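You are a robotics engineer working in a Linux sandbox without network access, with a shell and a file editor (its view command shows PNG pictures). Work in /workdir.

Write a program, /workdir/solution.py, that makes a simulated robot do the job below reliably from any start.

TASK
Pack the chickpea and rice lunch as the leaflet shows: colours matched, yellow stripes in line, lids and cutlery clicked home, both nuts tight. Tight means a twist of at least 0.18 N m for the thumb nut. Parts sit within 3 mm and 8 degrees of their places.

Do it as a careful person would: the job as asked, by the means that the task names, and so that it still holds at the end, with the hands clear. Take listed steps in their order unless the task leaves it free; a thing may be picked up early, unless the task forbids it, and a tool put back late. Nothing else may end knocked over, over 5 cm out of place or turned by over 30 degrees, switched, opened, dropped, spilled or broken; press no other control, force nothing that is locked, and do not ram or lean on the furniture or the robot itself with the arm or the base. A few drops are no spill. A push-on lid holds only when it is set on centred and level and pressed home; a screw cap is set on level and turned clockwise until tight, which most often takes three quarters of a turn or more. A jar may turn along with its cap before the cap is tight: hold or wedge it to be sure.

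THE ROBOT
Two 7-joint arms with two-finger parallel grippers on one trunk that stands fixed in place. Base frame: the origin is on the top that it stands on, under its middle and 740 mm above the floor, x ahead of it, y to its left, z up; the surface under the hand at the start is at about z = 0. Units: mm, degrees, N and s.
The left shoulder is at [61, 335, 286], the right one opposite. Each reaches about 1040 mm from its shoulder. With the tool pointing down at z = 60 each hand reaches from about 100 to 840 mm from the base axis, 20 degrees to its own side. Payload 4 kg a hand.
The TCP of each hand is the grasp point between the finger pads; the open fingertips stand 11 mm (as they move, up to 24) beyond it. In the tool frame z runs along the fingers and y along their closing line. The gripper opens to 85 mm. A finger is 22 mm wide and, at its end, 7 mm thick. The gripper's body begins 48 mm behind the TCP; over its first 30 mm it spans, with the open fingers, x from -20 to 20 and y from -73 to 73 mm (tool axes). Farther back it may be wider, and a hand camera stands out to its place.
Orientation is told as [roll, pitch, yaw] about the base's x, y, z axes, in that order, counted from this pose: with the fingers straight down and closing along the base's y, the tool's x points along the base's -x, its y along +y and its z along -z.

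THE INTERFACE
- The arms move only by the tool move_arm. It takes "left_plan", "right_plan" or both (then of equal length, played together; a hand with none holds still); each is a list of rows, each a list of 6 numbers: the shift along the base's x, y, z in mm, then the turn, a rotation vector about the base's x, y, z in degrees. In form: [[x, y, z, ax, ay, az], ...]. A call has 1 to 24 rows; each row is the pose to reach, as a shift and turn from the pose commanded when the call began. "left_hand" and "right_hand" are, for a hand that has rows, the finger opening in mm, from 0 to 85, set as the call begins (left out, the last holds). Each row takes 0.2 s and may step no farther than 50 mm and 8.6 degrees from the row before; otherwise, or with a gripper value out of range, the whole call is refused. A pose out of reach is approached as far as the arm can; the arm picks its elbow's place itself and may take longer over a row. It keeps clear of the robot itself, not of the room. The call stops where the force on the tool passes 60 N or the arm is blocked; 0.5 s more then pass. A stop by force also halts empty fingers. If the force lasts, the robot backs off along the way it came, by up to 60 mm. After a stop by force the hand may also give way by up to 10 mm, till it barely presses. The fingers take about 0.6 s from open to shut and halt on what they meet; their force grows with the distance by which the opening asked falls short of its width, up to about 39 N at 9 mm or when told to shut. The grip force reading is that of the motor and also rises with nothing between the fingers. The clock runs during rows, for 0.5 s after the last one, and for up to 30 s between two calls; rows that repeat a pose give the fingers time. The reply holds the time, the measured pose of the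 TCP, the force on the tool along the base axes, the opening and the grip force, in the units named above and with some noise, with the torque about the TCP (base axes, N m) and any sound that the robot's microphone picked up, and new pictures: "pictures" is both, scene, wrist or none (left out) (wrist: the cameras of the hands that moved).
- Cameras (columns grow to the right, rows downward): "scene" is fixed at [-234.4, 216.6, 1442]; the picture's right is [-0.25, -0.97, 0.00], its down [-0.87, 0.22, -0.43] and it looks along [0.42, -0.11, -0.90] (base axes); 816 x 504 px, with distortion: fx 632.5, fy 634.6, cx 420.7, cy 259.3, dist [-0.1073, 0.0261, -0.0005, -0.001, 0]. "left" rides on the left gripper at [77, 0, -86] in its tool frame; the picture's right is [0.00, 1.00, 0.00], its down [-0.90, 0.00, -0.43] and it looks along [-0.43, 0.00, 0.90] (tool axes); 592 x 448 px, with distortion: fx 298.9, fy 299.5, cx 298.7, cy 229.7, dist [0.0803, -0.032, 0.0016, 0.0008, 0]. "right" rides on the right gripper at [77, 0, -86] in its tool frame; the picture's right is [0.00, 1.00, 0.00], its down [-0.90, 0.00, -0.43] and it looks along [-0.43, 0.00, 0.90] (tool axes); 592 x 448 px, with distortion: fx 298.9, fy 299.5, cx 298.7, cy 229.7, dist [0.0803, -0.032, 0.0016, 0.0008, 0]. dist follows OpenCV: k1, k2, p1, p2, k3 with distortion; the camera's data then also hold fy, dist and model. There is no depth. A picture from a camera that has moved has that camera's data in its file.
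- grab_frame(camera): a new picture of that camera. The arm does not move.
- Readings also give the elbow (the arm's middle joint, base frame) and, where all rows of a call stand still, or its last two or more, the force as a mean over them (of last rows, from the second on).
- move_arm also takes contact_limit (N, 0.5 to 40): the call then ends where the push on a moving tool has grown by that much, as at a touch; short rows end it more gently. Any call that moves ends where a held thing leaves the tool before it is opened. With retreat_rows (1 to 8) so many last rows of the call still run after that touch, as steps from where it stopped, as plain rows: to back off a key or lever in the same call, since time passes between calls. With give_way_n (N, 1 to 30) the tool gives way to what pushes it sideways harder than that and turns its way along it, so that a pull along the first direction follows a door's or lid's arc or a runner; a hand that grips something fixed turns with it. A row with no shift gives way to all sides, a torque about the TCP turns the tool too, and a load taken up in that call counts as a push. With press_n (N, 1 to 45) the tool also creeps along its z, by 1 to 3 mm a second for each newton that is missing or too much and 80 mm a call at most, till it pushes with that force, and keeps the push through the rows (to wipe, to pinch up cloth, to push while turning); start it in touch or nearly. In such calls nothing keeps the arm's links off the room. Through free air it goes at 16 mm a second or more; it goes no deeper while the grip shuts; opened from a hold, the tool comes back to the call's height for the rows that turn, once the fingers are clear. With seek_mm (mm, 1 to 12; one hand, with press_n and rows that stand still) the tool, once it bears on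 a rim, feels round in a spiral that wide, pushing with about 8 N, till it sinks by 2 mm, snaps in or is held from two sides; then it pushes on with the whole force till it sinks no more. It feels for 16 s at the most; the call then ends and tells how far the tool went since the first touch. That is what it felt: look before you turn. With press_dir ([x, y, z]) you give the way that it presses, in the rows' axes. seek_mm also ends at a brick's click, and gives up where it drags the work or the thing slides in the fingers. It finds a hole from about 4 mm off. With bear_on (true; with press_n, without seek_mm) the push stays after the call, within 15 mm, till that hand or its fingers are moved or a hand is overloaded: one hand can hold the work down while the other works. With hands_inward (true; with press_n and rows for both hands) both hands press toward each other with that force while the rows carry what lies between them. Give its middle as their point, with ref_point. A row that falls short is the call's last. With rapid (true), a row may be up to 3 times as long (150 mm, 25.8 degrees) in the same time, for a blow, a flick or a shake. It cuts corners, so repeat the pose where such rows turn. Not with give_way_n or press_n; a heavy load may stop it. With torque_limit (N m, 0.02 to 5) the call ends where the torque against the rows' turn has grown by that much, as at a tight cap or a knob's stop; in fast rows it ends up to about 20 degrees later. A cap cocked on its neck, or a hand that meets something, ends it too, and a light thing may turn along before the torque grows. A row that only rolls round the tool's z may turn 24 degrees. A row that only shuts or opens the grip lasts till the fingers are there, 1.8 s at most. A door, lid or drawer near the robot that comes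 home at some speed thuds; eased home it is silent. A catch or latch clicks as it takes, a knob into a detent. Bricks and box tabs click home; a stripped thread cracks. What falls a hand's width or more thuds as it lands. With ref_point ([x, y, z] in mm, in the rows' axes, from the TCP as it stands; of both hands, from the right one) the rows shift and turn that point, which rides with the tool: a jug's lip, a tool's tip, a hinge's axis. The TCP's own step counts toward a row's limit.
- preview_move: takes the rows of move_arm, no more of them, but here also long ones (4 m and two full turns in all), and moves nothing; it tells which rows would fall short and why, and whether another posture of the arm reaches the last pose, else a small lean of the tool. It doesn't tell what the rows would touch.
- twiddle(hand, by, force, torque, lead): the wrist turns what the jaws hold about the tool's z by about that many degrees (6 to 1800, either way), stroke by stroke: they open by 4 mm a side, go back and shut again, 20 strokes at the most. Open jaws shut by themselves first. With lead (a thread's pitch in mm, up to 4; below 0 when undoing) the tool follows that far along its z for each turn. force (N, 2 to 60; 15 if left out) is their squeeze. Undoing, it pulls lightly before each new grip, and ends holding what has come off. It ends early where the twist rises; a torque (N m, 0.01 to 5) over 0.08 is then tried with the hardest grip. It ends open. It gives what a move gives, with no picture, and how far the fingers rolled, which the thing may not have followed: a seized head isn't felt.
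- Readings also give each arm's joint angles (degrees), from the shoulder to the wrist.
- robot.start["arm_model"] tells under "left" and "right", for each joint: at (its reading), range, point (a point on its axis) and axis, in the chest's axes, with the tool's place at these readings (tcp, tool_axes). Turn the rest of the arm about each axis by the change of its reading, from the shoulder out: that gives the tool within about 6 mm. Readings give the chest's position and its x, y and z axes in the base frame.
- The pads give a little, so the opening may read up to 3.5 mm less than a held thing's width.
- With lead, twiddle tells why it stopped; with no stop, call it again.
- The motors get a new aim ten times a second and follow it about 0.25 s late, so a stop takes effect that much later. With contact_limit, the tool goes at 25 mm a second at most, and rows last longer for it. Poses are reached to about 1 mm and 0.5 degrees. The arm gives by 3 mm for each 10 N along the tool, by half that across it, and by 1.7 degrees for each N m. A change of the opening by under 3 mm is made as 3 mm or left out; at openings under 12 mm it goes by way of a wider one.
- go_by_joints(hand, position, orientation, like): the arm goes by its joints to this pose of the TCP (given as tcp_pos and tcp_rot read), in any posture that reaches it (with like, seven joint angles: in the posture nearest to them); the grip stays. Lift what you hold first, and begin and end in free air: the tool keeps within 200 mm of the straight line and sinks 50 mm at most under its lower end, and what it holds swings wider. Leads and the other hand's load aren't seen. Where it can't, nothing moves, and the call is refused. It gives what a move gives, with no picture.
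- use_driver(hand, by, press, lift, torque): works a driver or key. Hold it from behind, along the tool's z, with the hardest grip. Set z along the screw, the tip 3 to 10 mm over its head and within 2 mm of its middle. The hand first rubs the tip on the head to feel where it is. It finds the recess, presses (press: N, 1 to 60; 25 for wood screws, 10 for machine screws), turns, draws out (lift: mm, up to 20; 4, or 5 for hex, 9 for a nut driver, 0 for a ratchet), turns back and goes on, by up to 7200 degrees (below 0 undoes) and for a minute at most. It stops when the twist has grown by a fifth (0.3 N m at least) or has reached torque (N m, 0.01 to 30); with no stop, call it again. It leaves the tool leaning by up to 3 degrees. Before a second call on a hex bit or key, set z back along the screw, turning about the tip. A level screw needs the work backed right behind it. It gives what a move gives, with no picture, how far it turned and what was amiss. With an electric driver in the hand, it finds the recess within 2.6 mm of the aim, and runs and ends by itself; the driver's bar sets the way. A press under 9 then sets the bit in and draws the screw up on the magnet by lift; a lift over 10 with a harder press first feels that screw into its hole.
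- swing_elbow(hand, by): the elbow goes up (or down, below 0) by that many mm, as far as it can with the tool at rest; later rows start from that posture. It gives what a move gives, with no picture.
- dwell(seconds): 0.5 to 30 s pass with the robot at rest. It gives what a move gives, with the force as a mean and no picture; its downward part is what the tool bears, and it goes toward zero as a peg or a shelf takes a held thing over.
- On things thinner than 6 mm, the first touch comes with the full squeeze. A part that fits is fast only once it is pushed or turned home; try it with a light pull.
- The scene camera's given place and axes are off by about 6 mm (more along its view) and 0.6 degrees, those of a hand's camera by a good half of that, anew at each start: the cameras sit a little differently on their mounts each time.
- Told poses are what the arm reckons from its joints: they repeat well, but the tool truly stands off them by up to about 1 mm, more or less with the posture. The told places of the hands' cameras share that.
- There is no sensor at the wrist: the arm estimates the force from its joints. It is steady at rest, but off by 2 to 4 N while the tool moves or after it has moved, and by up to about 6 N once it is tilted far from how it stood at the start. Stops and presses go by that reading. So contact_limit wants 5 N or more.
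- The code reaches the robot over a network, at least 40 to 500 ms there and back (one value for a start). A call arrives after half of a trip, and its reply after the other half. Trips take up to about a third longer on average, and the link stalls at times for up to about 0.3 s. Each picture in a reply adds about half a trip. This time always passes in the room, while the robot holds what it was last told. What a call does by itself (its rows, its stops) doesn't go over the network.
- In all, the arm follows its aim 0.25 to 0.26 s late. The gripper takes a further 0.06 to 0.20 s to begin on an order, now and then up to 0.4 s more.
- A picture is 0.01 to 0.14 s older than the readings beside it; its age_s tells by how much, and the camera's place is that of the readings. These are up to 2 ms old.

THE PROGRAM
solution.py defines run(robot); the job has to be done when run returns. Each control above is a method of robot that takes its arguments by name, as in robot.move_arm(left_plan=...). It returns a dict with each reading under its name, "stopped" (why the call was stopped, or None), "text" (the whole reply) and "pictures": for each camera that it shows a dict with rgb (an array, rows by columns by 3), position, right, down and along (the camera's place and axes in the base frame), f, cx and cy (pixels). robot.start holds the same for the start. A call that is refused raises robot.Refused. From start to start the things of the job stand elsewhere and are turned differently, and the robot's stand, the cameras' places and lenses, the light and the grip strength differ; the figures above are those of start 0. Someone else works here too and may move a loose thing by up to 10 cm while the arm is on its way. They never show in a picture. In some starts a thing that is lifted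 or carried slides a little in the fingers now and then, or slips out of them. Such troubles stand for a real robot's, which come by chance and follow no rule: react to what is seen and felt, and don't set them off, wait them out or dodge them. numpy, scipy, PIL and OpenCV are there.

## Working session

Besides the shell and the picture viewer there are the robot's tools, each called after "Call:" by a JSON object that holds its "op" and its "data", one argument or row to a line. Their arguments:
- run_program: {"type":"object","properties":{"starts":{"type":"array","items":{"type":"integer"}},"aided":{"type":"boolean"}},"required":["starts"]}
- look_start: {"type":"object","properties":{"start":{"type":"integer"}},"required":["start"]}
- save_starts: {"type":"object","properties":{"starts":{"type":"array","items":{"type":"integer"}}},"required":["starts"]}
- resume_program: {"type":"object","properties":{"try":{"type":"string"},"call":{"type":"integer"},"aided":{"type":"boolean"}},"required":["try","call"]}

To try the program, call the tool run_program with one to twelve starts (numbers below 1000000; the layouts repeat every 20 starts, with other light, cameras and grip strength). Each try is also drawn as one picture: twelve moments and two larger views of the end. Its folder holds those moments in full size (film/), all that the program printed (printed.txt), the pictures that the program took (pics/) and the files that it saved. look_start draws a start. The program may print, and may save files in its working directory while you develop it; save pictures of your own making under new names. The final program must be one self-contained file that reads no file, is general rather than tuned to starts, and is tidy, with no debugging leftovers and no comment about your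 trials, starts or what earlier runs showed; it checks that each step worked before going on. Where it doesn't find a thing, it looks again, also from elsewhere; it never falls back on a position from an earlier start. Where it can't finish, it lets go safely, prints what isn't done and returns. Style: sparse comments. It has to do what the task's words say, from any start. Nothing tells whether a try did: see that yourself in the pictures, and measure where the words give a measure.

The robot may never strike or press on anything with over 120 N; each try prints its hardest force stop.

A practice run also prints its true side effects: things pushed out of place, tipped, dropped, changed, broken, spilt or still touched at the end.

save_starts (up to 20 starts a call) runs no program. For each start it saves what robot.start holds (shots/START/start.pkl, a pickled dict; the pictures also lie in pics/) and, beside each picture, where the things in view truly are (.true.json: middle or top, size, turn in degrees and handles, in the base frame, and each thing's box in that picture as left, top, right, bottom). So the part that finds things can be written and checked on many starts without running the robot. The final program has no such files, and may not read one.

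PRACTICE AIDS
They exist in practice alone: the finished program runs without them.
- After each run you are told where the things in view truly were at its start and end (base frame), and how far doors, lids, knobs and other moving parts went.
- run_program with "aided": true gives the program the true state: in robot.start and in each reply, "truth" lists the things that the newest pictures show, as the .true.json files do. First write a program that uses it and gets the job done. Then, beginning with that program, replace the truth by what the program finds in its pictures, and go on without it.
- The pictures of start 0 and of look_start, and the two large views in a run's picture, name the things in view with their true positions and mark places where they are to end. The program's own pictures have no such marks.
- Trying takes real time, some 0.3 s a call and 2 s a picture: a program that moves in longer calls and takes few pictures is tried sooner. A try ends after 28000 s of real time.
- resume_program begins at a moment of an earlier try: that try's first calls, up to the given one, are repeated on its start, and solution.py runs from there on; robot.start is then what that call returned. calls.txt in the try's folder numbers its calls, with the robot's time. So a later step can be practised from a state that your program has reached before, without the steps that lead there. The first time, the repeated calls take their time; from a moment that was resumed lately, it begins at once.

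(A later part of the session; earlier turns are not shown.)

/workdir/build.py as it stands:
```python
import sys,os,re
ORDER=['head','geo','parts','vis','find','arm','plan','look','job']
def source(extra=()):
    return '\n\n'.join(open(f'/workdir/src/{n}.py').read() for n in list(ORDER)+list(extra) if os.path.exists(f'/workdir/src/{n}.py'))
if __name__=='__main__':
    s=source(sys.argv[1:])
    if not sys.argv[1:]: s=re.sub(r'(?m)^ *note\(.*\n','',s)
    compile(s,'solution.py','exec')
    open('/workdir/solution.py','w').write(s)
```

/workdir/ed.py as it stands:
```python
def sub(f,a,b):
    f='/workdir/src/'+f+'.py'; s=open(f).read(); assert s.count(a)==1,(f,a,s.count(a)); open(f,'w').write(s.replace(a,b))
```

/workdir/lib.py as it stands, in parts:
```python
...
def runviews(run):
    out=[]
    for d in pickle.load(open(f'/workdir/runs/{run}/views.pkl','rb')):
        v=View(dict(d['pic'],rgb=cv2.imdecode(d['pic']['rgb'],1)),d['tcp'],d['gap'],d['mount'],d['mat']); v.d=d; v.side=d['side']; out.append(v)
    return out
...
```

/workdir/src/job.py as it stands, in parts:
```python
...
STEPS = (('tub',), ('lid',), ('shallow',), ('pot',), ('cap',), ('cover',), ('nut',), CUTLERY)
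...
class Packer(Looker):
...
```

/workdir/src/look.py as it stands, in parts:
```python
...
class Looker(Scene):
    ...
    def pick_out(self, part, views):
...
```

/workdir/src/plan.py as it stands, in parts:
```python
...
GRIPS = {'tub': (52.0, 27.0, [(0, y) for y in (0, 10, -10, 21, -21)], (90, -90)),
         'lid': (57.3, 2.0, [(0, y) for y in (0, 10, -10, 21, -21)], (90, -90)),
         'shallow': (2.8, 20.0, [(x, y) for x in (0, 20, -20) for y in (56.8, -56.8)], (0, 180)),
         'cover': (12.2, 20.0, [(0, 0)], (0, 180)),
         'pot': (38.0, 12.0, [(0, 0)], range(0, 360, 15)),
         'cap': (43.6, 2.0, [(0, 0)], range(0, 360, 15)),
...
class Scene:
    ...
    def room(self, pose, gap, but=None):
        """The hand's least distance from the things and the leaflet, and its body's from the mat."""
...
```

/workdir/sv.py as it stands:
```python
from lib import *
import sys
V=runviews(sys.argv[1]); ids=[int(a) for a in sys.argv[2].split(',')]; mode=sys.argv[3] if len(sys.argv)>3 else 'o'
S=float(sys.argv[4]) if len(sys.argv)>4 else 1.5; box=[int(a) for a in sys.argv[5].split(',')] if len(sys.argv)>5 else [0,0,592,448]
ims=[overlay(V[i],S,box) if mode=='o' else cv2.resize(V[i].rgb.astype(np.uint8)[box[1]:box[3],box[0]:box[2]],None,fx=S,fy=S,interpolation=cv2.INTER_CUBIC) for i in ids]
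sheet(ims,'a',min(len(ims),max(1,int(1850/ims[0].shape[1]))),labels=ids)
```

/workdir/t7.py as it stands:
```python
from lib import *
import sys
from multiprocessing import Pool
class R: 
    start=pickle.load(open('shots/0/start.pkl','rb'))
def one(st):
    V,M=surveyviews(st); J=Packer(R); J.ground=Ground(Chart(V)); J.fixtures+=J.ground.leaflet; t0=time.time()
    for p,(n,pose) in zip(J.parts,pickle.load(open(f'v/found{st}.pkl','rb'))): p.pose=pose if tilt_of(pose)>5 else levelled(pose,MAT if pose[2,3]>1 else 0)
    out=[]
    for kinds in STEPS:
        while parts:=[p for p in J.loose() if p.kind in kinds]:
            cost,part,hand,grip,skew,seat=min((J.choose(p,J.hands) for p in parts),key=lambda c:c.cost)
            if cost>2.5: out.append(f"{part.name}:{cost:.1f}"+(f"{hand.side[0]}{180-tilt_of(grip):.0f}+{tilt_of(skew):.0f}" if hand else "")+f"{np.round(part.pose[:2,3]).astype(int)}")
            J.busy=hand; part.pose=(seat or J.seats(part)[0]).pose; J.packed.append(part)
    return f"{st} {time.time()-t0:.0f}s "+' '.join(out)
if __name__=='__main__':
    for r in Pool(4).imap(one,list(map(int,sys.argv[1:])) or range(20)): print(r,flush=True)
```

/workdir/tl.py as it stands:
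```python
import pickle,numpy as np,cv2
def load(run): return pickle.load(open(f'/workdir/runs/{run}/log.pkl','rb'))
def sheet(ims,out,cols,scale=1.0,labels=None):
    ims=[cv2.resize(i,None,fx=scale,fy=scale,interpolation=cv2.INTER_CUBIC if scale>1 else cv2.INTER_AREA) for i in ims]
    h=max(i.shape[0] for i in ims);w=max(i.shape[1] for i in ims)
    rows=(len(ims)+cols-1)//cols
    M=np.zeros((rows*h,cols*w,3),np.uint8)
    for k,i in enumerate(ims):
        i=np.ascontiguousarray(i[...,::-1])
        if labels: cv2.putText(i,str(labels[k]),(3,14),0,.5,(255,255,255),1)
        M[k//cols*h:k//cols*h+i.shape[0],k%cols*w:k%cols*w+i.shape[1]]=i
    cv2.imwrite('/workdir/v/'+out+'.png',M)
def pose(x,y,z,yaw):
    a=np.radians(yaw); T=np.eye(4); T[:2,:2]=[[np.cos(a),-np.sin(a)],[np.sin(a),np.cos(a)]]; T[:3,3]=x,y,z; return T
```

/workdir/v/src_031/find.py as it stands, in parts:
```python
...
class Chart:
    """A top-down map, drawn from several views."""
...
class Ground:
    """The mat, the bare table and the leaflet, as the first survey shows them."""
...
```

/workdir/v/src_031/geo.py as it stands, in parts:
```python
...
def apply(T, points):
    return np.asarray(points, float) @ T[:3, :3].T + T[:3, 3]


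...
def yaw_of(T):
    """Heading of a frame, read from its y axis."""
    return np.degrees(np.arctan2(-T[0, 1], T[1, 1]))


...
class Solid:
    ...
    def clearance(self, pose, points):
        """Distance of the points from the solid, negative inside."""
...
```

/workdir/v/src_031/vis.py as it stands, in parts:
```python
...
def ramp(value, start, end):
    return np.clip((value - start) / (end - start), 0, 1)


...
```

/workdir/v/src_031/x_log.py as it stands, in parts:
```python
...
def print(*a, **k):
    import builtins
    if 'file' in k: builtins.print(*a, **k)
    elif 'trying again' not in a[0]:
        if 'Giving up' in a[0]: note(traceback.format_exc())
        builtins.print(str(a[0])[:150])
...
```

```bash
cd /workdir && awk '/located orange cap \[499/{p=1} p' runs/033_start5/log.txt | awk '/===== orange cap/{p=1} p' | head -22 | cut -c1-220; grep -B30 'TROUBLE the orange cap slipped' runs/033_start5/log.txt | head -32 | tail -14 | cut -c1-200
```

```text
===== orange cap 11.17 right [0.0 0.0 24.2 y180.0 t0.0] 12.05 False
  view 183 call 662 right [454.2 112.5 207.2 y-179.8 t0.2] (0.04 -0.17 -0.22) [51, 43, 6, 61, -4, 76, -46]
  view 184 call 664 right [508.9 114.1 169.6 y-179.3 t0.2] (0.19 -0.06 -0.03) [47, 51, 5, 53, -4, 77, -42]
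measure orange cap [498.7 115.8 71.6 y1.8 t13.7] 0.64 [499.2 115.1 6.0 y1.5 t0.0] 0.00 True
  view 185 call 670 right [498.1 114.0 95.4 y-178.8 t0.2] (-0.24 -0.40 -0.26) [48, 54, 5, 61, -4, 66, -42]
before [1.1 -0.2 -0.0 y-0.1 t0.0] 0.44 False 0.54
grip orange cap 46.00 24.70 [-1.3, 0.9, 2.4]
  view 186 call 671 right [498.0 114.1 95.7 y-178.4 t0.2] (-0.34 -0.30 0.04) [48, 54, 5, 61, -4, 66, -41]
held (-2.62 -0.07 0.03)
put down orange cap [282.2 273.6 30.2 y150.0 t0.0]
===== orange cap 0.38 right [0.0 0.0 24.2 y-0.0 t0.0] 0.00 True
  view 187 call 681 right [318.1 253.3 139.2 y-29.6 t0.2] (-0.29 0.18 -0.50) [55, 56, -30, 53, 25, 76, 72]
  view 188 call 683 right [276.6 276.7 90.7 y-28.9 t0.1] (0.10 -0.32 -0.16) [60, 60, -28, 54, 26, 71, 68]
measure orange cap [286.4 272.1 10.8 y-31.4 t11.3] 0.70 [286.7 272.2 6.0 y-30.5 t0.0] 0.63 True
  view 189 call 689 right [286.3 272.5 29.9 y-30.4 t0.1] (-0.36 0.31 -0.30) [59, 64, -27, 57, 27, 64, 66]
before [-1.1 0.6 -0.0 y-0.3 t0.0] 0.31 False 0.56
grip orange cap 46.00 25.20 [1.6, 1.4, 4.0]
  view 190 call 690 right [286.4 272.4 31.5 y-30.4 t0.0] (-0.26 0.21 1.30) [59, 64, -27, 57, 27, 64, 66]
held (-0.37 0.92 1.30)
put down orange cap [279.6 274.1 31.5 y0.0 t0.0]
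===== orange cap 0.38 right [0.0 0.0 24.2 y-0.0 t0.0] 0.00 True
  view 191 call 700 right [324.3 275.7 140.2 y-0.0 t0.0] (-0.19 0.33 0.00) [62, 58, -15, 44, 13, 79, 108]
box [473.8 158.5 6.0 y-90.2 t0.0] [-0.1 0.1 -0.0 y-0.0 t0.0] 0.70
RESULT blue cap [0.2 0.1 -0.0 y-0.0 t0.0] 0.69
===== orange cap 1.43 left [-1.0 -1.8 25.8 y60.0 t10.0] 0.00 True
  view 170 call 615 left [263.8 -266.4 127.2 y60.9 t9.3] (-0.07 -0.14 -0.47) [60, 49, -16, 67, 7, 58, 46]
  view 171 call 617 left [237.1 -313.6 87.5 y60.9 t9.3] (0.44 0.09 0.11) [65, 56, -15, 59, 8, 58, 43]
measure orange cap [242.0 -303.6 1.7 y1.1 t2.3] 0.92 [242.5 -303.0 0.0 y1.2 t0.0] 0.85 False
  view 172 call 623 left [241.2 -304.1 28.0 y46.1 t12.2] (-0.07 0.22 0.51) [60, 62, -20, 62, 8, 53, 60]
before [-0.4 0.2 -0.0 y0.1 t0.0] 0.86 False 0.56
grip orange cap 42.80 24.80 [-1.8, 2.8, 5.8]
  view 173 call 624 left [241.1 -304.7 31.1 y46.0 t12.1] (-0.17 -0.38 3.61) [60, 62, -20, 61, 8, 54, 60]
held (-1.33 0.27 3.45)
  call 627 move_arm stopped in row 24 (left hand): the held thing left the tool; the commanded pose is now the measured one []
TROUBLE the orange cap slipped out of the fingers
--
```

```bash
cd /workdir && python3 sv.py 033_start5 183,184,185,186,187,189 r 1.0 && grep -n '^67[1-9] ' -A12 runs/033_start5/replies.txt | grep -E '^[0-9]+.6[0-9][0-9] |force:' | cut -c1-200 | head -30
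```

```text
9341:671 move_arm {'right_hand': 0.0, 'pictures': 'wrist'} => t: 1331.8
9344-left_force: [0.8, 0.4, -0.5]
9345-left_mean force: [0.74, 0.4, -0.47]
9348-left_grip_force: 0.0
9353-right_force: [-1.3, 0.9, 2.4]
9363:672 move_arm {'contact_limit': 18} => t: 1334.0
9366-left_force: [0.8, 0.4, -0.5]
9369-left_grip_force: 0.1
9374-right_force: [-2.6, 2.1, -1.8]
9383:673 preview_move {} => every row is in reach
9384:674 move_arm {} => t: 1339.8
9387-left_force: [0.8, 0.4, -0.5]
9390-left_grip_force: 0.1
9395-right_force: [0.4, 1.7, -0.4]
9404:675 move_arm {} => t: 1341.5
9407-left_force: [0.8, 0.4, -0.5]
9410-left_grip_force: 0.0
9415-right_force: [0.6, -0.1, 0.6]
9424:676 move_arm {'contact_limit': 6} => t: 1344.1
9427-left_force: [0.8, 0.4, -0.6]
9430-left_grip_force: 0.2
9435-right_force: [0.2, 0.4, -0.2]
9445:677 move_arm {'right_hand': 50.6} => t: 1345.4
9448-left_force: [0.8, 0.4, -0.5]
9449-left_mean force: [0.77, 0.41, -0.5]
9452-left_grip_force: 0.1
9457-right_force: [0.3, 0.0, 0.7]
9467:678 move_arm {} => t: 1347.5
9470-left_force: [0.8, 0.4, -0.5]
9473-left_grip_force: 0.1
```

View /workdir/v/a.png

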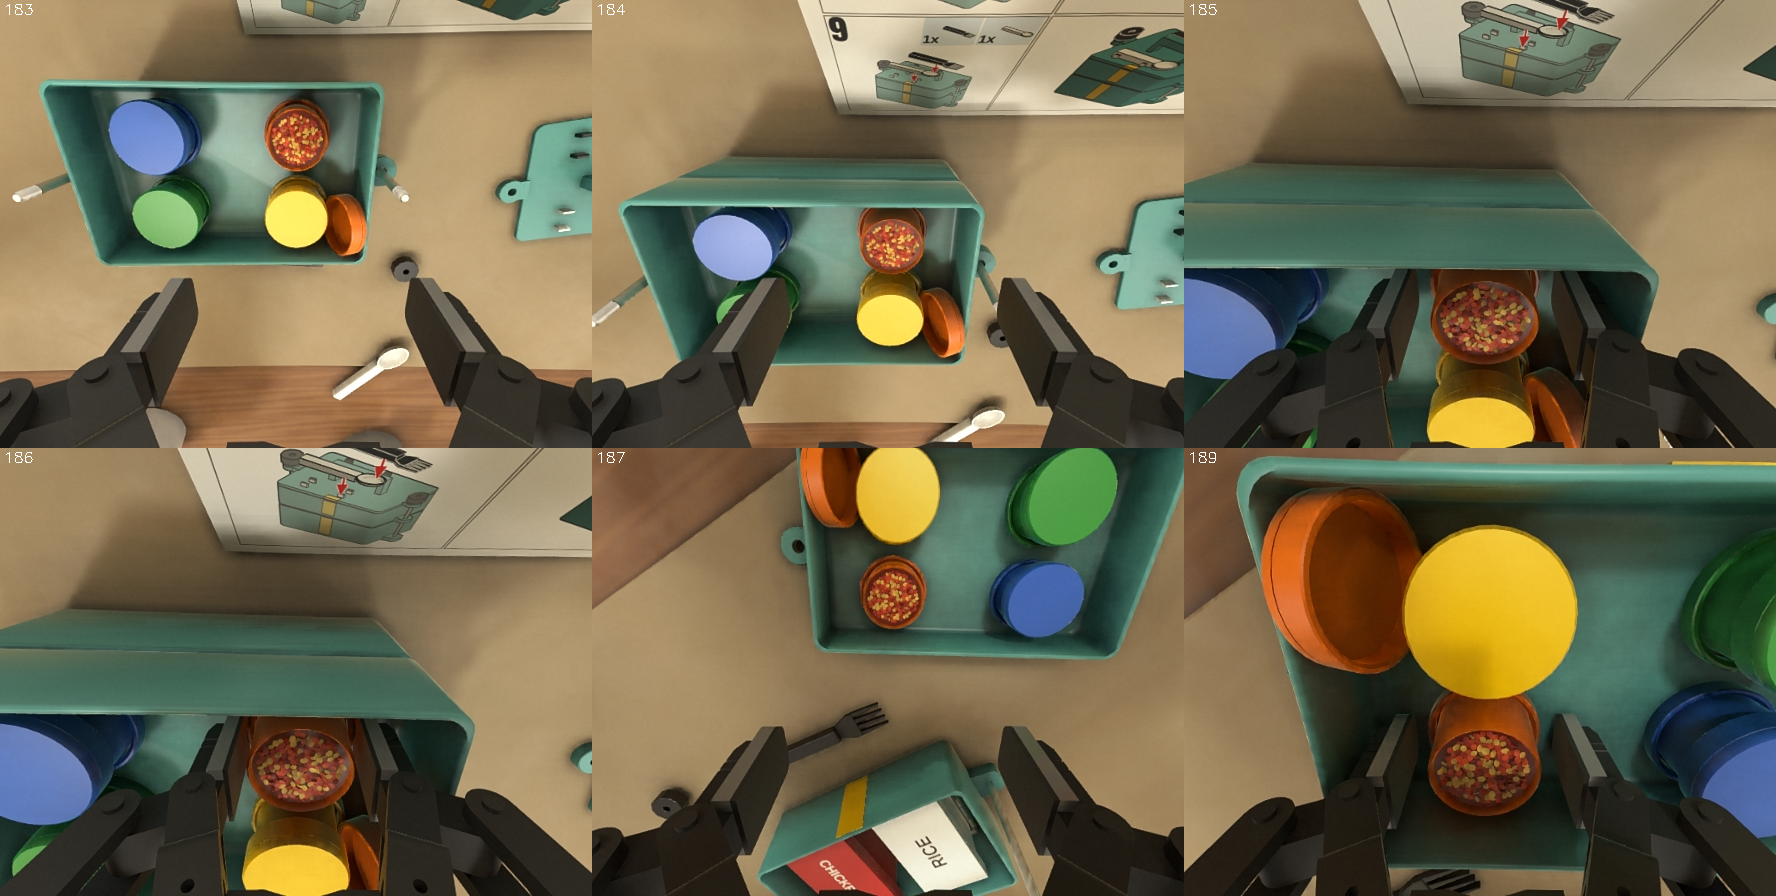

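```bash
cd /workdir && python3 - <<'E'
from ed import sub
sub('find',"""            if support > 0.45 and support + score > 0.85:
""","""            top = apply(pose, [(0, 0, part.height)])
            buried = any(solid.clearance(at, top)[0] < -4 for solid, at in obstacles)
            if support > 0.45 and support + score > 0.85 and not buried:
""")
sub('job','''        return np.inf if least < 1.5 or failed > 1.9 else 2 * ramp(least, 6, 1.5) + 0.3 * ramp(least, 20, 6) + 1.5 * failed
''','''        if least < 1.5 or failed > 1.9 or self.room(pose, GRIPS[part.kind][0], part) < 0:
            return np.inf
        return 2 * ramp(least, 6, 1.5) + 0.3 * ramp(least, 20, 6) + 1.5 * failed
''')
sub('look',"""        views = []
        if part.last is not None:
""","""        views = []
        self.searches.append(part)
        if part.last is not None and self.searches.count(part) % 3:
""")
sub('look',"        self.surveys = self.vain_searches = 0\n","        self.surveys, self.searches, self.vain_searches = 0, [], 0\n")
E
grep -B22 -A22 'did not get tight' runs/033_start2/log.txt | grep -v turned | cut -c1-230; grep -B6 'nut is not between' runs/033_start0/log.txt | cut -c1-200;  grep -B6 'is not between' runs/032_start0/log.txt runs/033_start1/log.txt -h | cut -c1-200
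```

```text
  view 177 call 677 left [473.6 264.9 169.3 y-75.0 t0.2] (-0.19 0.29 0.00) [20, 24, 15, 104, -8, 53, -106]
hold 0.77 (0.02 0.05 0.00) 0.76 (-1.74 0.03 1.88) 1.41 0.83
box [473.4 159.0 6.0 y-90.2 t0.0] [-0.3 -0.1 -0.0 y0.0 t0.0] 0.50
guide steel rods [-0.6 -0.0 -0.0 y0.0 t0.0] 0.81
  hop 0 0 [-0.1 -0.0 9.2 y0.2 t0.3] [-1.3, 1.4, 1.3]
  down [-0.2 -0.3 5.8 y0.2 t0.2] [0.3, -0.1, 2.3]
  view 178 call 720 left [467.0 257.9 203.8 y-129.7 t0.1] (-0.03 -0.06 -0.09) [-3, 22, -17, 101, 7, 58, -67]
box [474.7 160.8 6.0 y-91.1 t0.0] [-1.2 1.3 0.0 y-0.9 t0.0] 0.59
nut [476.7 266.7 122.0 y-0.0 t0.0] [476.2 266.8 121.0 y-0.0 t0.0] 0.80
  twiddle 180.00 2 None [476.1 267.0 148.6 y50.7 t0.3] 59.89 [-24.2, 35.0, -49.0, 104.1, 31.6, 55.3, 91.1] [-0.15, 0.11, -0.03]
  twiddle 180.00 2 None [475.5 266.7 148.9 y50.8 t0.1] 60.19 [7.1, 25.9, -1.9, 105.1, 1.1, 49.1, 119.7] [0.06, -0.09, 0.04]
  twiddle 180.00 2 None [475.6 266.8 148.4 y50.5 t0.2] 59.97 [7.7, 25.8, -1.2, 105.3, 0.9, 48.8, 120.1] [-0.08, 0.06, 0.14]
  call 734 twiddle it turns too hard, or the strokes slip, at about 0.30 N m []
  twiddle 140.00 3 it turns too hard, or the strokes slip, at about 0.30 N m [476.2 266.8 148.7 y70.6 t0.4] 79.80 [33.1, 28.1, 35.0, 106.5, -20.5, 51.3, 121.0] [0.28, -0.04, -0.08]
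TROUBLE the nut did not get tight
  view 179 call 739 left [463.2 49.8 204.0 y-154.4 t0.1] (-0.27 0.11 0.01) [73, 44, 69, 88, -41, 77, -25]
box [475.1 161.5 6.0 y-90.9 t0.0] [-0.7 0.4 0.0 y0.1 t0.0] 0.55
nut [473.4 55.5 122.0 y-0.0 t0.0] [473.5 54.9 121.1 y-0.0 t0.0] 0.77
  twiddle 180.00 2 None [474.4 54.7 148.3 y26.1 t0.2] 60.30 [24.4, 35.4, -14.6, 89.2, 10.2, 56.8, 111.9] [-0.35, 0.12, 0.07]
  twiddle 180.00 2 None [473.0 54.5 149.2 y25.7 t0.1] 60.03 [26.4, 34.9, -11.6, 89.5, 8.2, 56.5, 113.8] [-0.06, 0.0, -0.09]
  twiddle 180.00 2 None [473.1 54.7 147.9 y25.9 t0.1] 60.15 [28.0, 34.6, -8.7, 89.9, 6.0, 55.9, 115.5] [0.01, -0.07, 0.08]
  call 753 twiddle the twist at the wrist rose to the torque asked for []
  twiddle 54.00 2 the twist at the wrist rose to the torque asked for [472.8 55.1 149.4 y161.7 t0.2] 196.04 [69.3, 46.8, 63.8, 91.5, -43.8, 69.9, 21.4] [-0.51, -0.07, -0.09]
===== tighten 594.00
  view 180 call 758 left [469.8 259.1 204.3 y-129.3 t0.2] (-0.15 -0.36 0.16) [41, 24, 44, 102, -19, 61, -41]
box [474.7 160.5 6.0 y-91.1 t0.0] [1.0 -0.4 -0.0 y-0.1 t0.0] 0.57
nut [476.7 266.5 121.0 y-0.0 t0.0] [476.2 266.6 119.7 y0.0 t0.0] 0.78
  twiddle 180.00 2 None [475.9 266.5 148.4 y50.6 t0.1] 60.01 [-10.8, 29.0, -27.6, 104.3, 16.8, 51.0, 104.8] [0.0, -0.27, -0.02]
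  twiddle 180.00 2 None [475.9 266.3 148.5 y51.0 t0.4] 60.16 [-1.5, 26.7, -13.7, 104.9, 7.6, 49.1, 113.3] [-0.12, 0.24, -0.17]
  twiddle 180.00 2 None [476.3 266.0 148.2 y50.8 t0.1] 60.26 [-2.1, 27.0, -15.0, 104.7, 8.9, 49.3, 112.1] [-0.08, -0.03, 0.03]
  call 772 twiddle the twist at the wrist rose to the torque asked for []
  twiddle 1.00 2 the twist at the wrist rose to the torque asked for [476.2 266.7 149.4 y-130.9 t0.0] 238.44 [56.2, 52.0, 85.2, 106.7, -54.0, 76.0, -4.8] [-0.06, -0.08, -0.01]
===== tighten 541.00
  view 181 call 777 left [463.7 49.5 204.1 y-154.0 t0.2] (-0.03 -0.03 0.06) [41, 30, 10, 86, -5, 64, -56]
box [475.3 161.3 6.0 y-91.1 t0.0] [-0.8 0.6 -0.0 y-0.0 t0.0] 0.58
nut [473.3 55.4 121.1 y-0.0 t0.0] [473.4 54.9 120.2 y-0.0 t0.0] 0.69
  twiddle 180.00 2 None [473.5 55.0 149.2 y25.8 t0.1] 59.91 [10.4, 40.3, -38.9, 88.7, 27.6, 60.9, 97.9] [-0.24, -0.16, 0.03]
===== nut 0.28 right [0.0 0.0 27.0 y135.0 t0.0] 0.00 True
  view 174 call 618 right [450.9 -117.4 166.6 y134.9 t0.9] (0.04 -0.04 0.19) [55, 30, 39, 101, -21, 56, -54]
  view 175 call 620 right [489.6 -155.9 92.9 y134.9 t0.9] (-0.17 0.06 -0.12) [44, 38, 34, 102, -27, 48, -43]
measure nut [483.4 -149.3 6.8 y-1.1 t2.0] 0.78 [482.7 -149.0 6.0 y-0.5 t0.0] 0.77 True
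  view 176 call 626 right [483.2 -148.5 33.2 y134.5 t0.2] (0.49 0.45 0.22) [42, 44, 29, 104, -32, 40, -41]
before [-0.5 0.3 0.0 y0.0 t0.0] 0.29 False 0.70
TROUBLE the nut is not between the fingers
--
===== nut 0.49 left [0.0 0.0 27.0 y60.0 t0.0] 0.00 True
  view 195 call 731 left [307.8 62.2 142.4 y-119.8 t0.3] (0.06 0.40 -0.29) [53, 21, 8, 116, -4, 44, -103]
  view 196 call 733 left [332.5 108.6 128.5 y-119.8 t0.3] (0.24 -0.15 -0.22) [45, 21, 8, 120, -5, 40, -94]
measure nut [326.7 100.4 6.1 y178.2 t1.5] 0.84 [327.0 100.1 6.0 y180.0 t0.0] 0.83 True
  view 197 call 739 left [327.2 100.3 33.0 y-119.7 t0.3] (0.17 0.16 0.02) [45, 34, 6, 124, -8, 22, -93]
before [1.2 -2.3 -0.0 y0.0 t0.0] 0.03 False 0.24
TROUBLE the nut is not between the fingers
===== fork 1.35 right [-46.0 0.0 26.3 y180.0 t0.0] 0.00 False
  view 26 call 85 right [354.4 170.2 168.9 y-87.9 t2.3] (-0.01 -0.01 -0.32) [54, 45, -12, 66, 11, 72, 25]
  view 27 call 87 right [351.1 226.4 93.4 y-87.0 t2.2] (-0.10 -0.07 0.06) [58, 56, -11, 57, 12, 69, 24]
measure fork [350.1 261.8 7.0 y92.6 t1.0] 0.70 [350.0 261.3 6.0 y92.5 t0.0] 0.69 True
  view 28 call 93 right [351.9 215.4 31.8 y-87.6 t0.1] (-0.10 0.01 -0.48) [56, 58, -12, 65, 12, 58, 23]
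before [0.1 0.8 -0.0 y-0.5 t0.0] 0.02 False 0.49
TROUBLE the fork is not between the fingers
--
===== yellow pot 0.48 right [0.0 0.0 34.9 y-0.0 t0.0] 0.00 True
  view 134 call 496 right [329.3 267.6 149.3 y-3.9 t0.8] (-0.19 0.19 0.25) [56, 58, -28, 47, 24, 79, 99]
  view 135 call 498 right [273.5 270.4 98.6 y-3.9 t0.9] (0.09 -0.12 0.04) [59, 57, -27, 58, 24, 69, 92]
measure yellow pot [283.3 270.3 6.3 y-3.8 t0.7] 0.89 [283.2 270.1 6.0 y-4.4 t0.0] 0.87 True
  view 136 call 504 right [283.4 270.6 40.7 y-4.3 t0.1] (0.23 0.47 -0.24) [59, 62, -26, 58, 26, 65, 92]
before [0.4 -1.0 0.0 y-0.0 t0.0] 0.02 False 0.57
TROUBLE the yellow pot is not between the fingers
```

```bash
cd /workdir && export OMP_NUM_THREADS=1 OPENBLAS_NUM_THREADS=1; sed -n 30,70p lib.py; grep -A6 'TROUBLE the orange cap slipped' runs/033_start5/log.txt | head -8 | cut -c1-150; cat > t37.py <<'E'
from lib import *
import sys
class R: start=pickle.load(open('shots/0/start.pkl','rb'))
raw=pickle.load(open('runs/033_start5/views.pkl','rb')); V=runviews('033_start5')
J=Packer(R); J.ground=Ground(Chart(V[:9]))
for p,(n,pose,pk) in zip(J.parts,raw[174]['parts']): p.pose=pose
J.packed+=[p for kinds in STEPS for p,(n,pose,pk) in zip(J.parts,raw[174]['parts']) if pk and p.kind in kinds]
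part=[p for p in J.parts if p.name=='orange cap'][0]; part.pose=None
J.pick_out(part,V[174:176]); print(part.pose)
E
python3 t37.py
```

```text
    return im
def fitsize(im,w,h):
    s=min(w/im.shape[1],h/im.shape[0]); return cv2.resize(im,None,fx=s,fy=s,interpolation=cv2.INTER_AREA if s<1 else cv2.INTER_CUBIC)
import json,glob
def surveyviews(st):
    if os.path.exists(f'/workdir/runs/006_start{st}'):
        M={'left':np.zeros(6),'right':np.zeros(6)}; V=[]
        for s,p,tcp,gap in pickle.load(open(f'/workdir/runs/006_start{st}/survey.pkl','rb')):
            v=View(p,tcp,gap,M[s],(.18,.32,4.8)); v.side=s; V.append(v)
        return V,M
    V,M=oldviews(load(f'004_start{st}')); return [v for v in V if v.tag=='survey'],M
TN={'deep lunch tier':'deep','shallow lunch tier':'shallow','lunch box cover':'cover','rice tub':'white tub','chickpea tub':'red tub','rice tub lid':'white lid','chickpea tub lid':'red lid','cilantro pot':'green pot','lemon pot':'yellow pot','yogurt pot':'blue pot','chili pot':'orange pot','lunch spoon':'spoon','lunch fork':'fork','thumb nut':'nut',**{f'{c} pot cap':f'{c} cap' for c in RINGS}}
def truth(st):
    T={}
    for f in glob.glob(f'/workdir/shots/{st%20}/pics/*.true.json'):
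        for t in json.load(open(f))['things']: T[TN.get(t['name'],t['name'])]=t
    return T
def runviews(run):
    out=[]
    for d in pickle.load(open(f'/workdir/runs/{run}/views.pkl','rb')):
        v=View(dict(d['pic'],rgb=cv2.imdecode(d['pic']['rgb'],1)),d['tcp'],d['gap'],d['mount'],d['mat']); v.d=d; v.side=d['side']; out.append(v)
    return out
def state_of(v):
    K=kit(); packed=[]
    for p,(n,pose,pk) in zip(K,v.d['parts']):
        p.pose=pose
        if pk: packed.append(p)
    load=next((p for p in K if p.name==v.d['load'] and p.pose is None),None)
    return K,packed,load
def overlay(v,S=2,box=None):
    K,packed,load=state_of(v); items=[]; obs=[]
    if load: items.append((load,v.tool@v.d['hold'],[])); obs=[(s,v.tool@v.d['hold']) for s in load.solids]
    if packed[0].pose is not None: items.append((Assembly(packed),packed[0].pose,obs))
    items+=[(p,p.pose,obs) for p in K if p not in packed and p.pose is not None and distance(p.pose,v.tool)<200]
    return draw(v,items,S,box or [0,0,592,448])
def measures(run):
    """(name, view ids, old line) for every measure event"""
    import re
    out=[]; ids=[]
    for l in open(f'/workdir/runs/{run}/log.txt'):
        if l.startswith('  view'): ids.append(int(l.split()[1]))
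TROUBLE the orange cap slipped out of the fingers
  view 174 call 629 left [443.0 124.0 270.8 y81.0 t0.1] (-0.24 0.26 0.40) [23, 19, -7, 90, 2, 71, 69]
  view 175 call 632 left [443.7 123.5 270.0 y-139.2 t0.3] (0.11 0.01 0.00) [43, 20, 21, 90, -8, 71, -62]
located orange cap [499.8 114.2 73.6 y1.0 t12.0]
===== yellow cap 1.82 left [0.5 -2.0 25.8 y105.0 t10.0] 0.00 True
  view 176 call 634 left [320.4 -249.6 140.4 y104.0 t4.0] (-0.03 -0.18 -0.15) [65, 53, -7, 54, 10, 74, 4]
  view 177 call 636 left [332.7 -304.2 90.2 y104.0 t4.0] (-0.00 -0.11 0.09) [67, 66, -6, 35, 10, 79, 5]
--
[[  1.     0.01  -0.03 500.82]
 [ -0.01   1.    -0.07 118.01]
 [  0.03   0.07   1.    89.78]
 [  0.     0.     0.     1.  ]]
```

```bash
cd /workdir && export OMP_NUM_THREADS=1 OPENBLAS_NUM_THREADS=1; cat > t38.py <<'E'
from synth import *
if __name__=='__main__':
    for seed,ok,d,n,L,t in Pool(2).imap(one,[(int(k),None) for k in sys.argv[1:]]):
        print(seed,ok,d,n,f'{t:.0f}s','; '.join(l for l in L if not l.startswith('down'))[:330],flush=True)
E
timeout 570 python3 t38.py 8 27 30 41 57 37 49 72 74 85 101 150 181 212 272 288 300 317 344 363
```

```text
8 ok [469  99] 3 60s HIT red tub/[1] ['travel', 'grasp', 'fetch'] right -8 [189 343 224] y-22 t15
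27 ok [425 168] 2 40s HIT nut/[1] ['travel', 'put_down', 'deliver'] right 1 [111 293 371] y131 t33
30 ok [425 102] 2 38s HIT nut/[2] ['travel', 'travel', 'inspect'] right -1 [591 102 301] y-15 t26
41 ok [474 210] 4 46s T:there is no room to look from; HIT nut/[2] ['travel', 'travel', 'inspect'] right 1 [658 159 316] y-140 t33
57 ok [424 172] 5 44s T:there is no room to look from; HIT nut/[1] ['travel', 'grasp', 'fetch'] right -3 [136 356 352] y-38 t30; HIT nut/cover ['go', 'release', 'put_down'] right -1 [425 370  44] y-135 t30
37 ok [422 149] 2 35s 
49 ok [427 162] 3 55s 
72 ok [473 215] 1 42s 
74 ok [424 216] 2 51s 
85 ok [470  53] 2 54s 
101 ok [467 215] 3 57s 
150 ok [476  63] 2 57s 
181 ok [469 149] 2 46s 
212 ok [419 170] 1 47s 
272 ok [428 161] 4 39s T:there is no room to look from
288 ok [425 164] 2 37s T:there is no room to look from
300 ok [420 160] 2 45s T:there is no room to look from
317 ok [421 221] 2 47s 
344 ok [423 156] 1 44s 
363 ok [424 208] 1 48s 
```

```bash
cd /workdir && export OMP_NUM_THREADS=1 OPENBLAS_NUM_THREADS=1; python3 - <<'E'
from lib import *
for st in range(20):
    F=pickle.load(open(f'v/found{st}.pkl','rb')); S=pickle.load(open(f'shots/{st}/start.pkl','rb'))
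    print(st,np.round(F[0][1][:2,3]),round(yaw_of(F[0][1])),np.round(S['pictures']['scene']['position']),S['left_tcp_pos'],S['right_tcp_pos'])
E
timeout 400 python3 t35.py 0 120 523
```

```text
0 [475.  64.] -90 [-234.  217. 1442.] [439.7, 133.5, 266.4] [486.0, -331.7, 259.4]
1 [473. 158.] -90 [ 113. -122. 1065.] [423.4, 179.9, 285.7] [493.6, -226.9, 265.6]
2 [475. 162.] -90 [ 114.  -10. 1108.] [412.9, 201.5, 357.8] [491.8, -231.8, 297.5]
3 [472. 158.] -90 [  -8.   14. 1158.] [427.6, 168.7, 355.9] [425.2, -176.7, 353.4]
4 [468. 155.] -89 [ 110.  -71. 1125.] [447.7, 104.6, 258.8] [384.0, -253.1, 353.0]
5 [479. 156.] -90 [  68.  -52. 1105.] [419.3, 187.4, 345.7] [432.8, -155.2, 349.2]
6 [418. 218.] -91 [-229. -249.  978.] [470.9, 270.8, 315.2] [443.4, -122.3, 297.0]
7 [474. 159.] -90 [  65.   -9. 1177.] [420.0, 187.3, 359.2] [494.1, -226.4, 259.7]
8 [474. 194.] -90 [ -84.  -54. 1142.] [411.4, 205.2, 307.4] [444.7, -117.4, 310.0]
9 [468. 155.] -90 [ -253. -1380.   714.] [436.9, 143.0, 294.4] [431.8, -158.2, 257.6]
10 [471. 159.] 89 [-114.   37. 1462.] [408.0, 212.6, 353.9] [451.9, -82.6, 258.6]
11 [424. 115.] -90 [   8. -125. 1079.] [456.3, 59.0, 366.3] [378.9, -261.7, 351.1]
12 [475. 156.] -90 [  78.   29. 1192.] [444.2, 120.2, 271.7] [473.2, -267.9, 342.4]
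13 [478. 155.] -90 [   0.   39. 1092.] [471.0, 272.1, 322.7] [429.0, -164.8, 349.9]
14 [473. 161.] -90 [  61.  -10. 1173.] [419.6, 188.6, 334.1] [414.1, -200.6, 356.3]
15 [476.  59.] -90 [ -65.  122. 1113.] [443.0, 122.4, 284.1] [456.6, -295.4, 281.1]
16 [476. 115.] -90 [-121. -474.  881.] [541.0, 50.2, 287.4] [426.4, -337.1, 293.0]
17 [464. 177.] -88 [-255. -380.  819.] [419.1, 188.4, 327.7] [478.5, -257.4, 334.7]
18 [469. 159.] -90 [  93. -788.  471.] [479.8, 255.2, 284.7] [439.3, -136.1, 274.4]
19 [466. 105.] -90 [  -6.  -96. 1165.] [430.8, 160.5, 328.6] [491.4, -231.9, 293.6]
0 of 120 layouts infeasible; 658 checked; cost>8: 1 cost>14: 0
```

```bash
cd /workdir && export OMP_NUM_THREADS=1 OPENBLAS_NUM_THREADS=1; sed -i 's/Pool(4)/Pool(2)/' t7.py; timeout 560 python3 t7.py | cut -c1-260; python3 build.py x_log
```

```text
0 27s red lid:2.6r10+0[219 318] yellow cap:3.6l20+0[ 181 -230] blue cap:4.4l30+0[ 283 -392] nut:9.3r10+0[499 -80] nut:10.0r20+0[183 233]
1 24s red tub:4.5l10+0[237 466] white lid:3.0r0+0[195  83] red lid:4.4l20+0[305 370] nut:11.5r30+0[184 277]
2 27s red tub:6.0l20+0[199 457] red lid:2.5r0+0[244 270] white lid:6.5l40+0[191 356] blue cap:3.4l30+0[ 198 -277] green cap:3.9l20+0[ 178 -201] nut:10.3l20+0[564 241]
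3 29s red tub:6.5r20+0[182 370] white lid:2.6r0+0[304 283] red lid:3.9l0+0[303 371] yellow cap:3.3l20+0[ 186 -273] nut:9.2r10+0[182 105] fork:2.7r10+0[320 161]
4 25s red tub:2.6l0+0[356 462] red lid:3.6r10+0[331 330] white lid:7.4l40+0[190 310] nut:10.0l10+6[563 229]
5 24s red tub:3.0l10+0[274 490] white lid:2.8r0+0[311 280] red lid:4.5l10+0[311 368] orange pot:2.7r10+0[186 217] blue pot:3.6l20+0[ 183 -240] nut:14.0r40+12[192 350] spoon:2.6r0+0[186  21]
6 29s red tub:3.6l0+0[253 518] white lid:4.6l10+0[251 345] red lid:5.8l10+0[252 432] green pot:2.9l10+0[ 159 -252] blue cap:2.6r20+0[144 213] nut:9.2r10+0[316 179]
7 21s red tub:2.9l10+0[313 429] white lid:2.9l0+0[347 316] red lid:7.2l30+0[182 392] nut:10.2r10+7[183 220]
8 24s red tub:3.0l0+0[332 474] red lid:5.8l30+0[181 448] white lid:7.8r30+0[175 207] nut:9.5l10+0[563 285] fork:2.7l10+0[356 142]
9 31s red tub:4.7r20+0[178 299] red lid:4.4l10+0[246 476] blue cap:2.6l10+0[178 -14] nut:9.2l10+0[373  95]
10 22s red tub:5.9l20+0[199 468] red lid:2.6l0+0[349 432] white lid:3.8l0+0[304 334] nut:4.3l0+0[186 -27] nut:10.9r20+6[180 311]
11 21s white tub:2.8l10+0[201 539] red tub:3.9l10+0[255 414] red lid:3.3r0+0[256 327] green cap:3.3l30+0[ 141 -304] spoon:6.9r20+0[133 200]
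12 17s red tub:2.5r10+0[175 218] white lid:3.1l10+0[279 495] red lid:3.7r30+0[267 388] yellow cap:3.0l20+0[ 193 -294] nut:11.3l30+0[194 432]
13 21s red tub:3.7l0+0[311 455] red lid:4.1l20+0[310 369] white lid:4.2r20+0[183 224] fork:2.5r10+0[323 182] spoon:3.2r0+0[186  54]
14 17s white tub:2.5l10+0[236 562] red tub:3.1l0+0[306 461] red lid:3.7l0+0[305 375] white lid:4.9r30+0[188 251] green cap:3.3l30+0[ 192 -263] nut:14.5r40+12[186 346]
15 28s white tub:2.6l0+0[358 444] orange pot:4.8r20+0[ 196 -391] orange cap:3.9l20+0[ 190 -184] yellow cap:5.3l20+0[ 178 -261]
16 26s red tub:12.2l30+0[190 415] red lid:2.9r0+0[308 328] yellow cap:3.3l20+0[ 237 -339] nut:9.0r10+0[216 258] nut:9.4l10+0[575 176]
17 22s red tub:3.0l0+0[289 472] white lid:3.4l10+0[293 297] red lid:4.0l0+0[290 385] nut:11.0r30+0[177 395] spoon:2.7r0+0[187 184]
18 23s red tub:3.4l0+0[301 458] white lid:3.0r0+0[321 288] red lid:3.0r20+0[176 335] nut:4.3r0+0[180  89]
19 21s red tub:6.1l20+0[174 504] white lid:4.1r0+0[303 192] red lid:6.1r10+0[180 190] blue pot:3.4l20+0[ 184 -163] green cap:5.1l30+0[ 177 -388] nut:2.6l0+0[356 331] fork:4.8r10+0[245 325]
```

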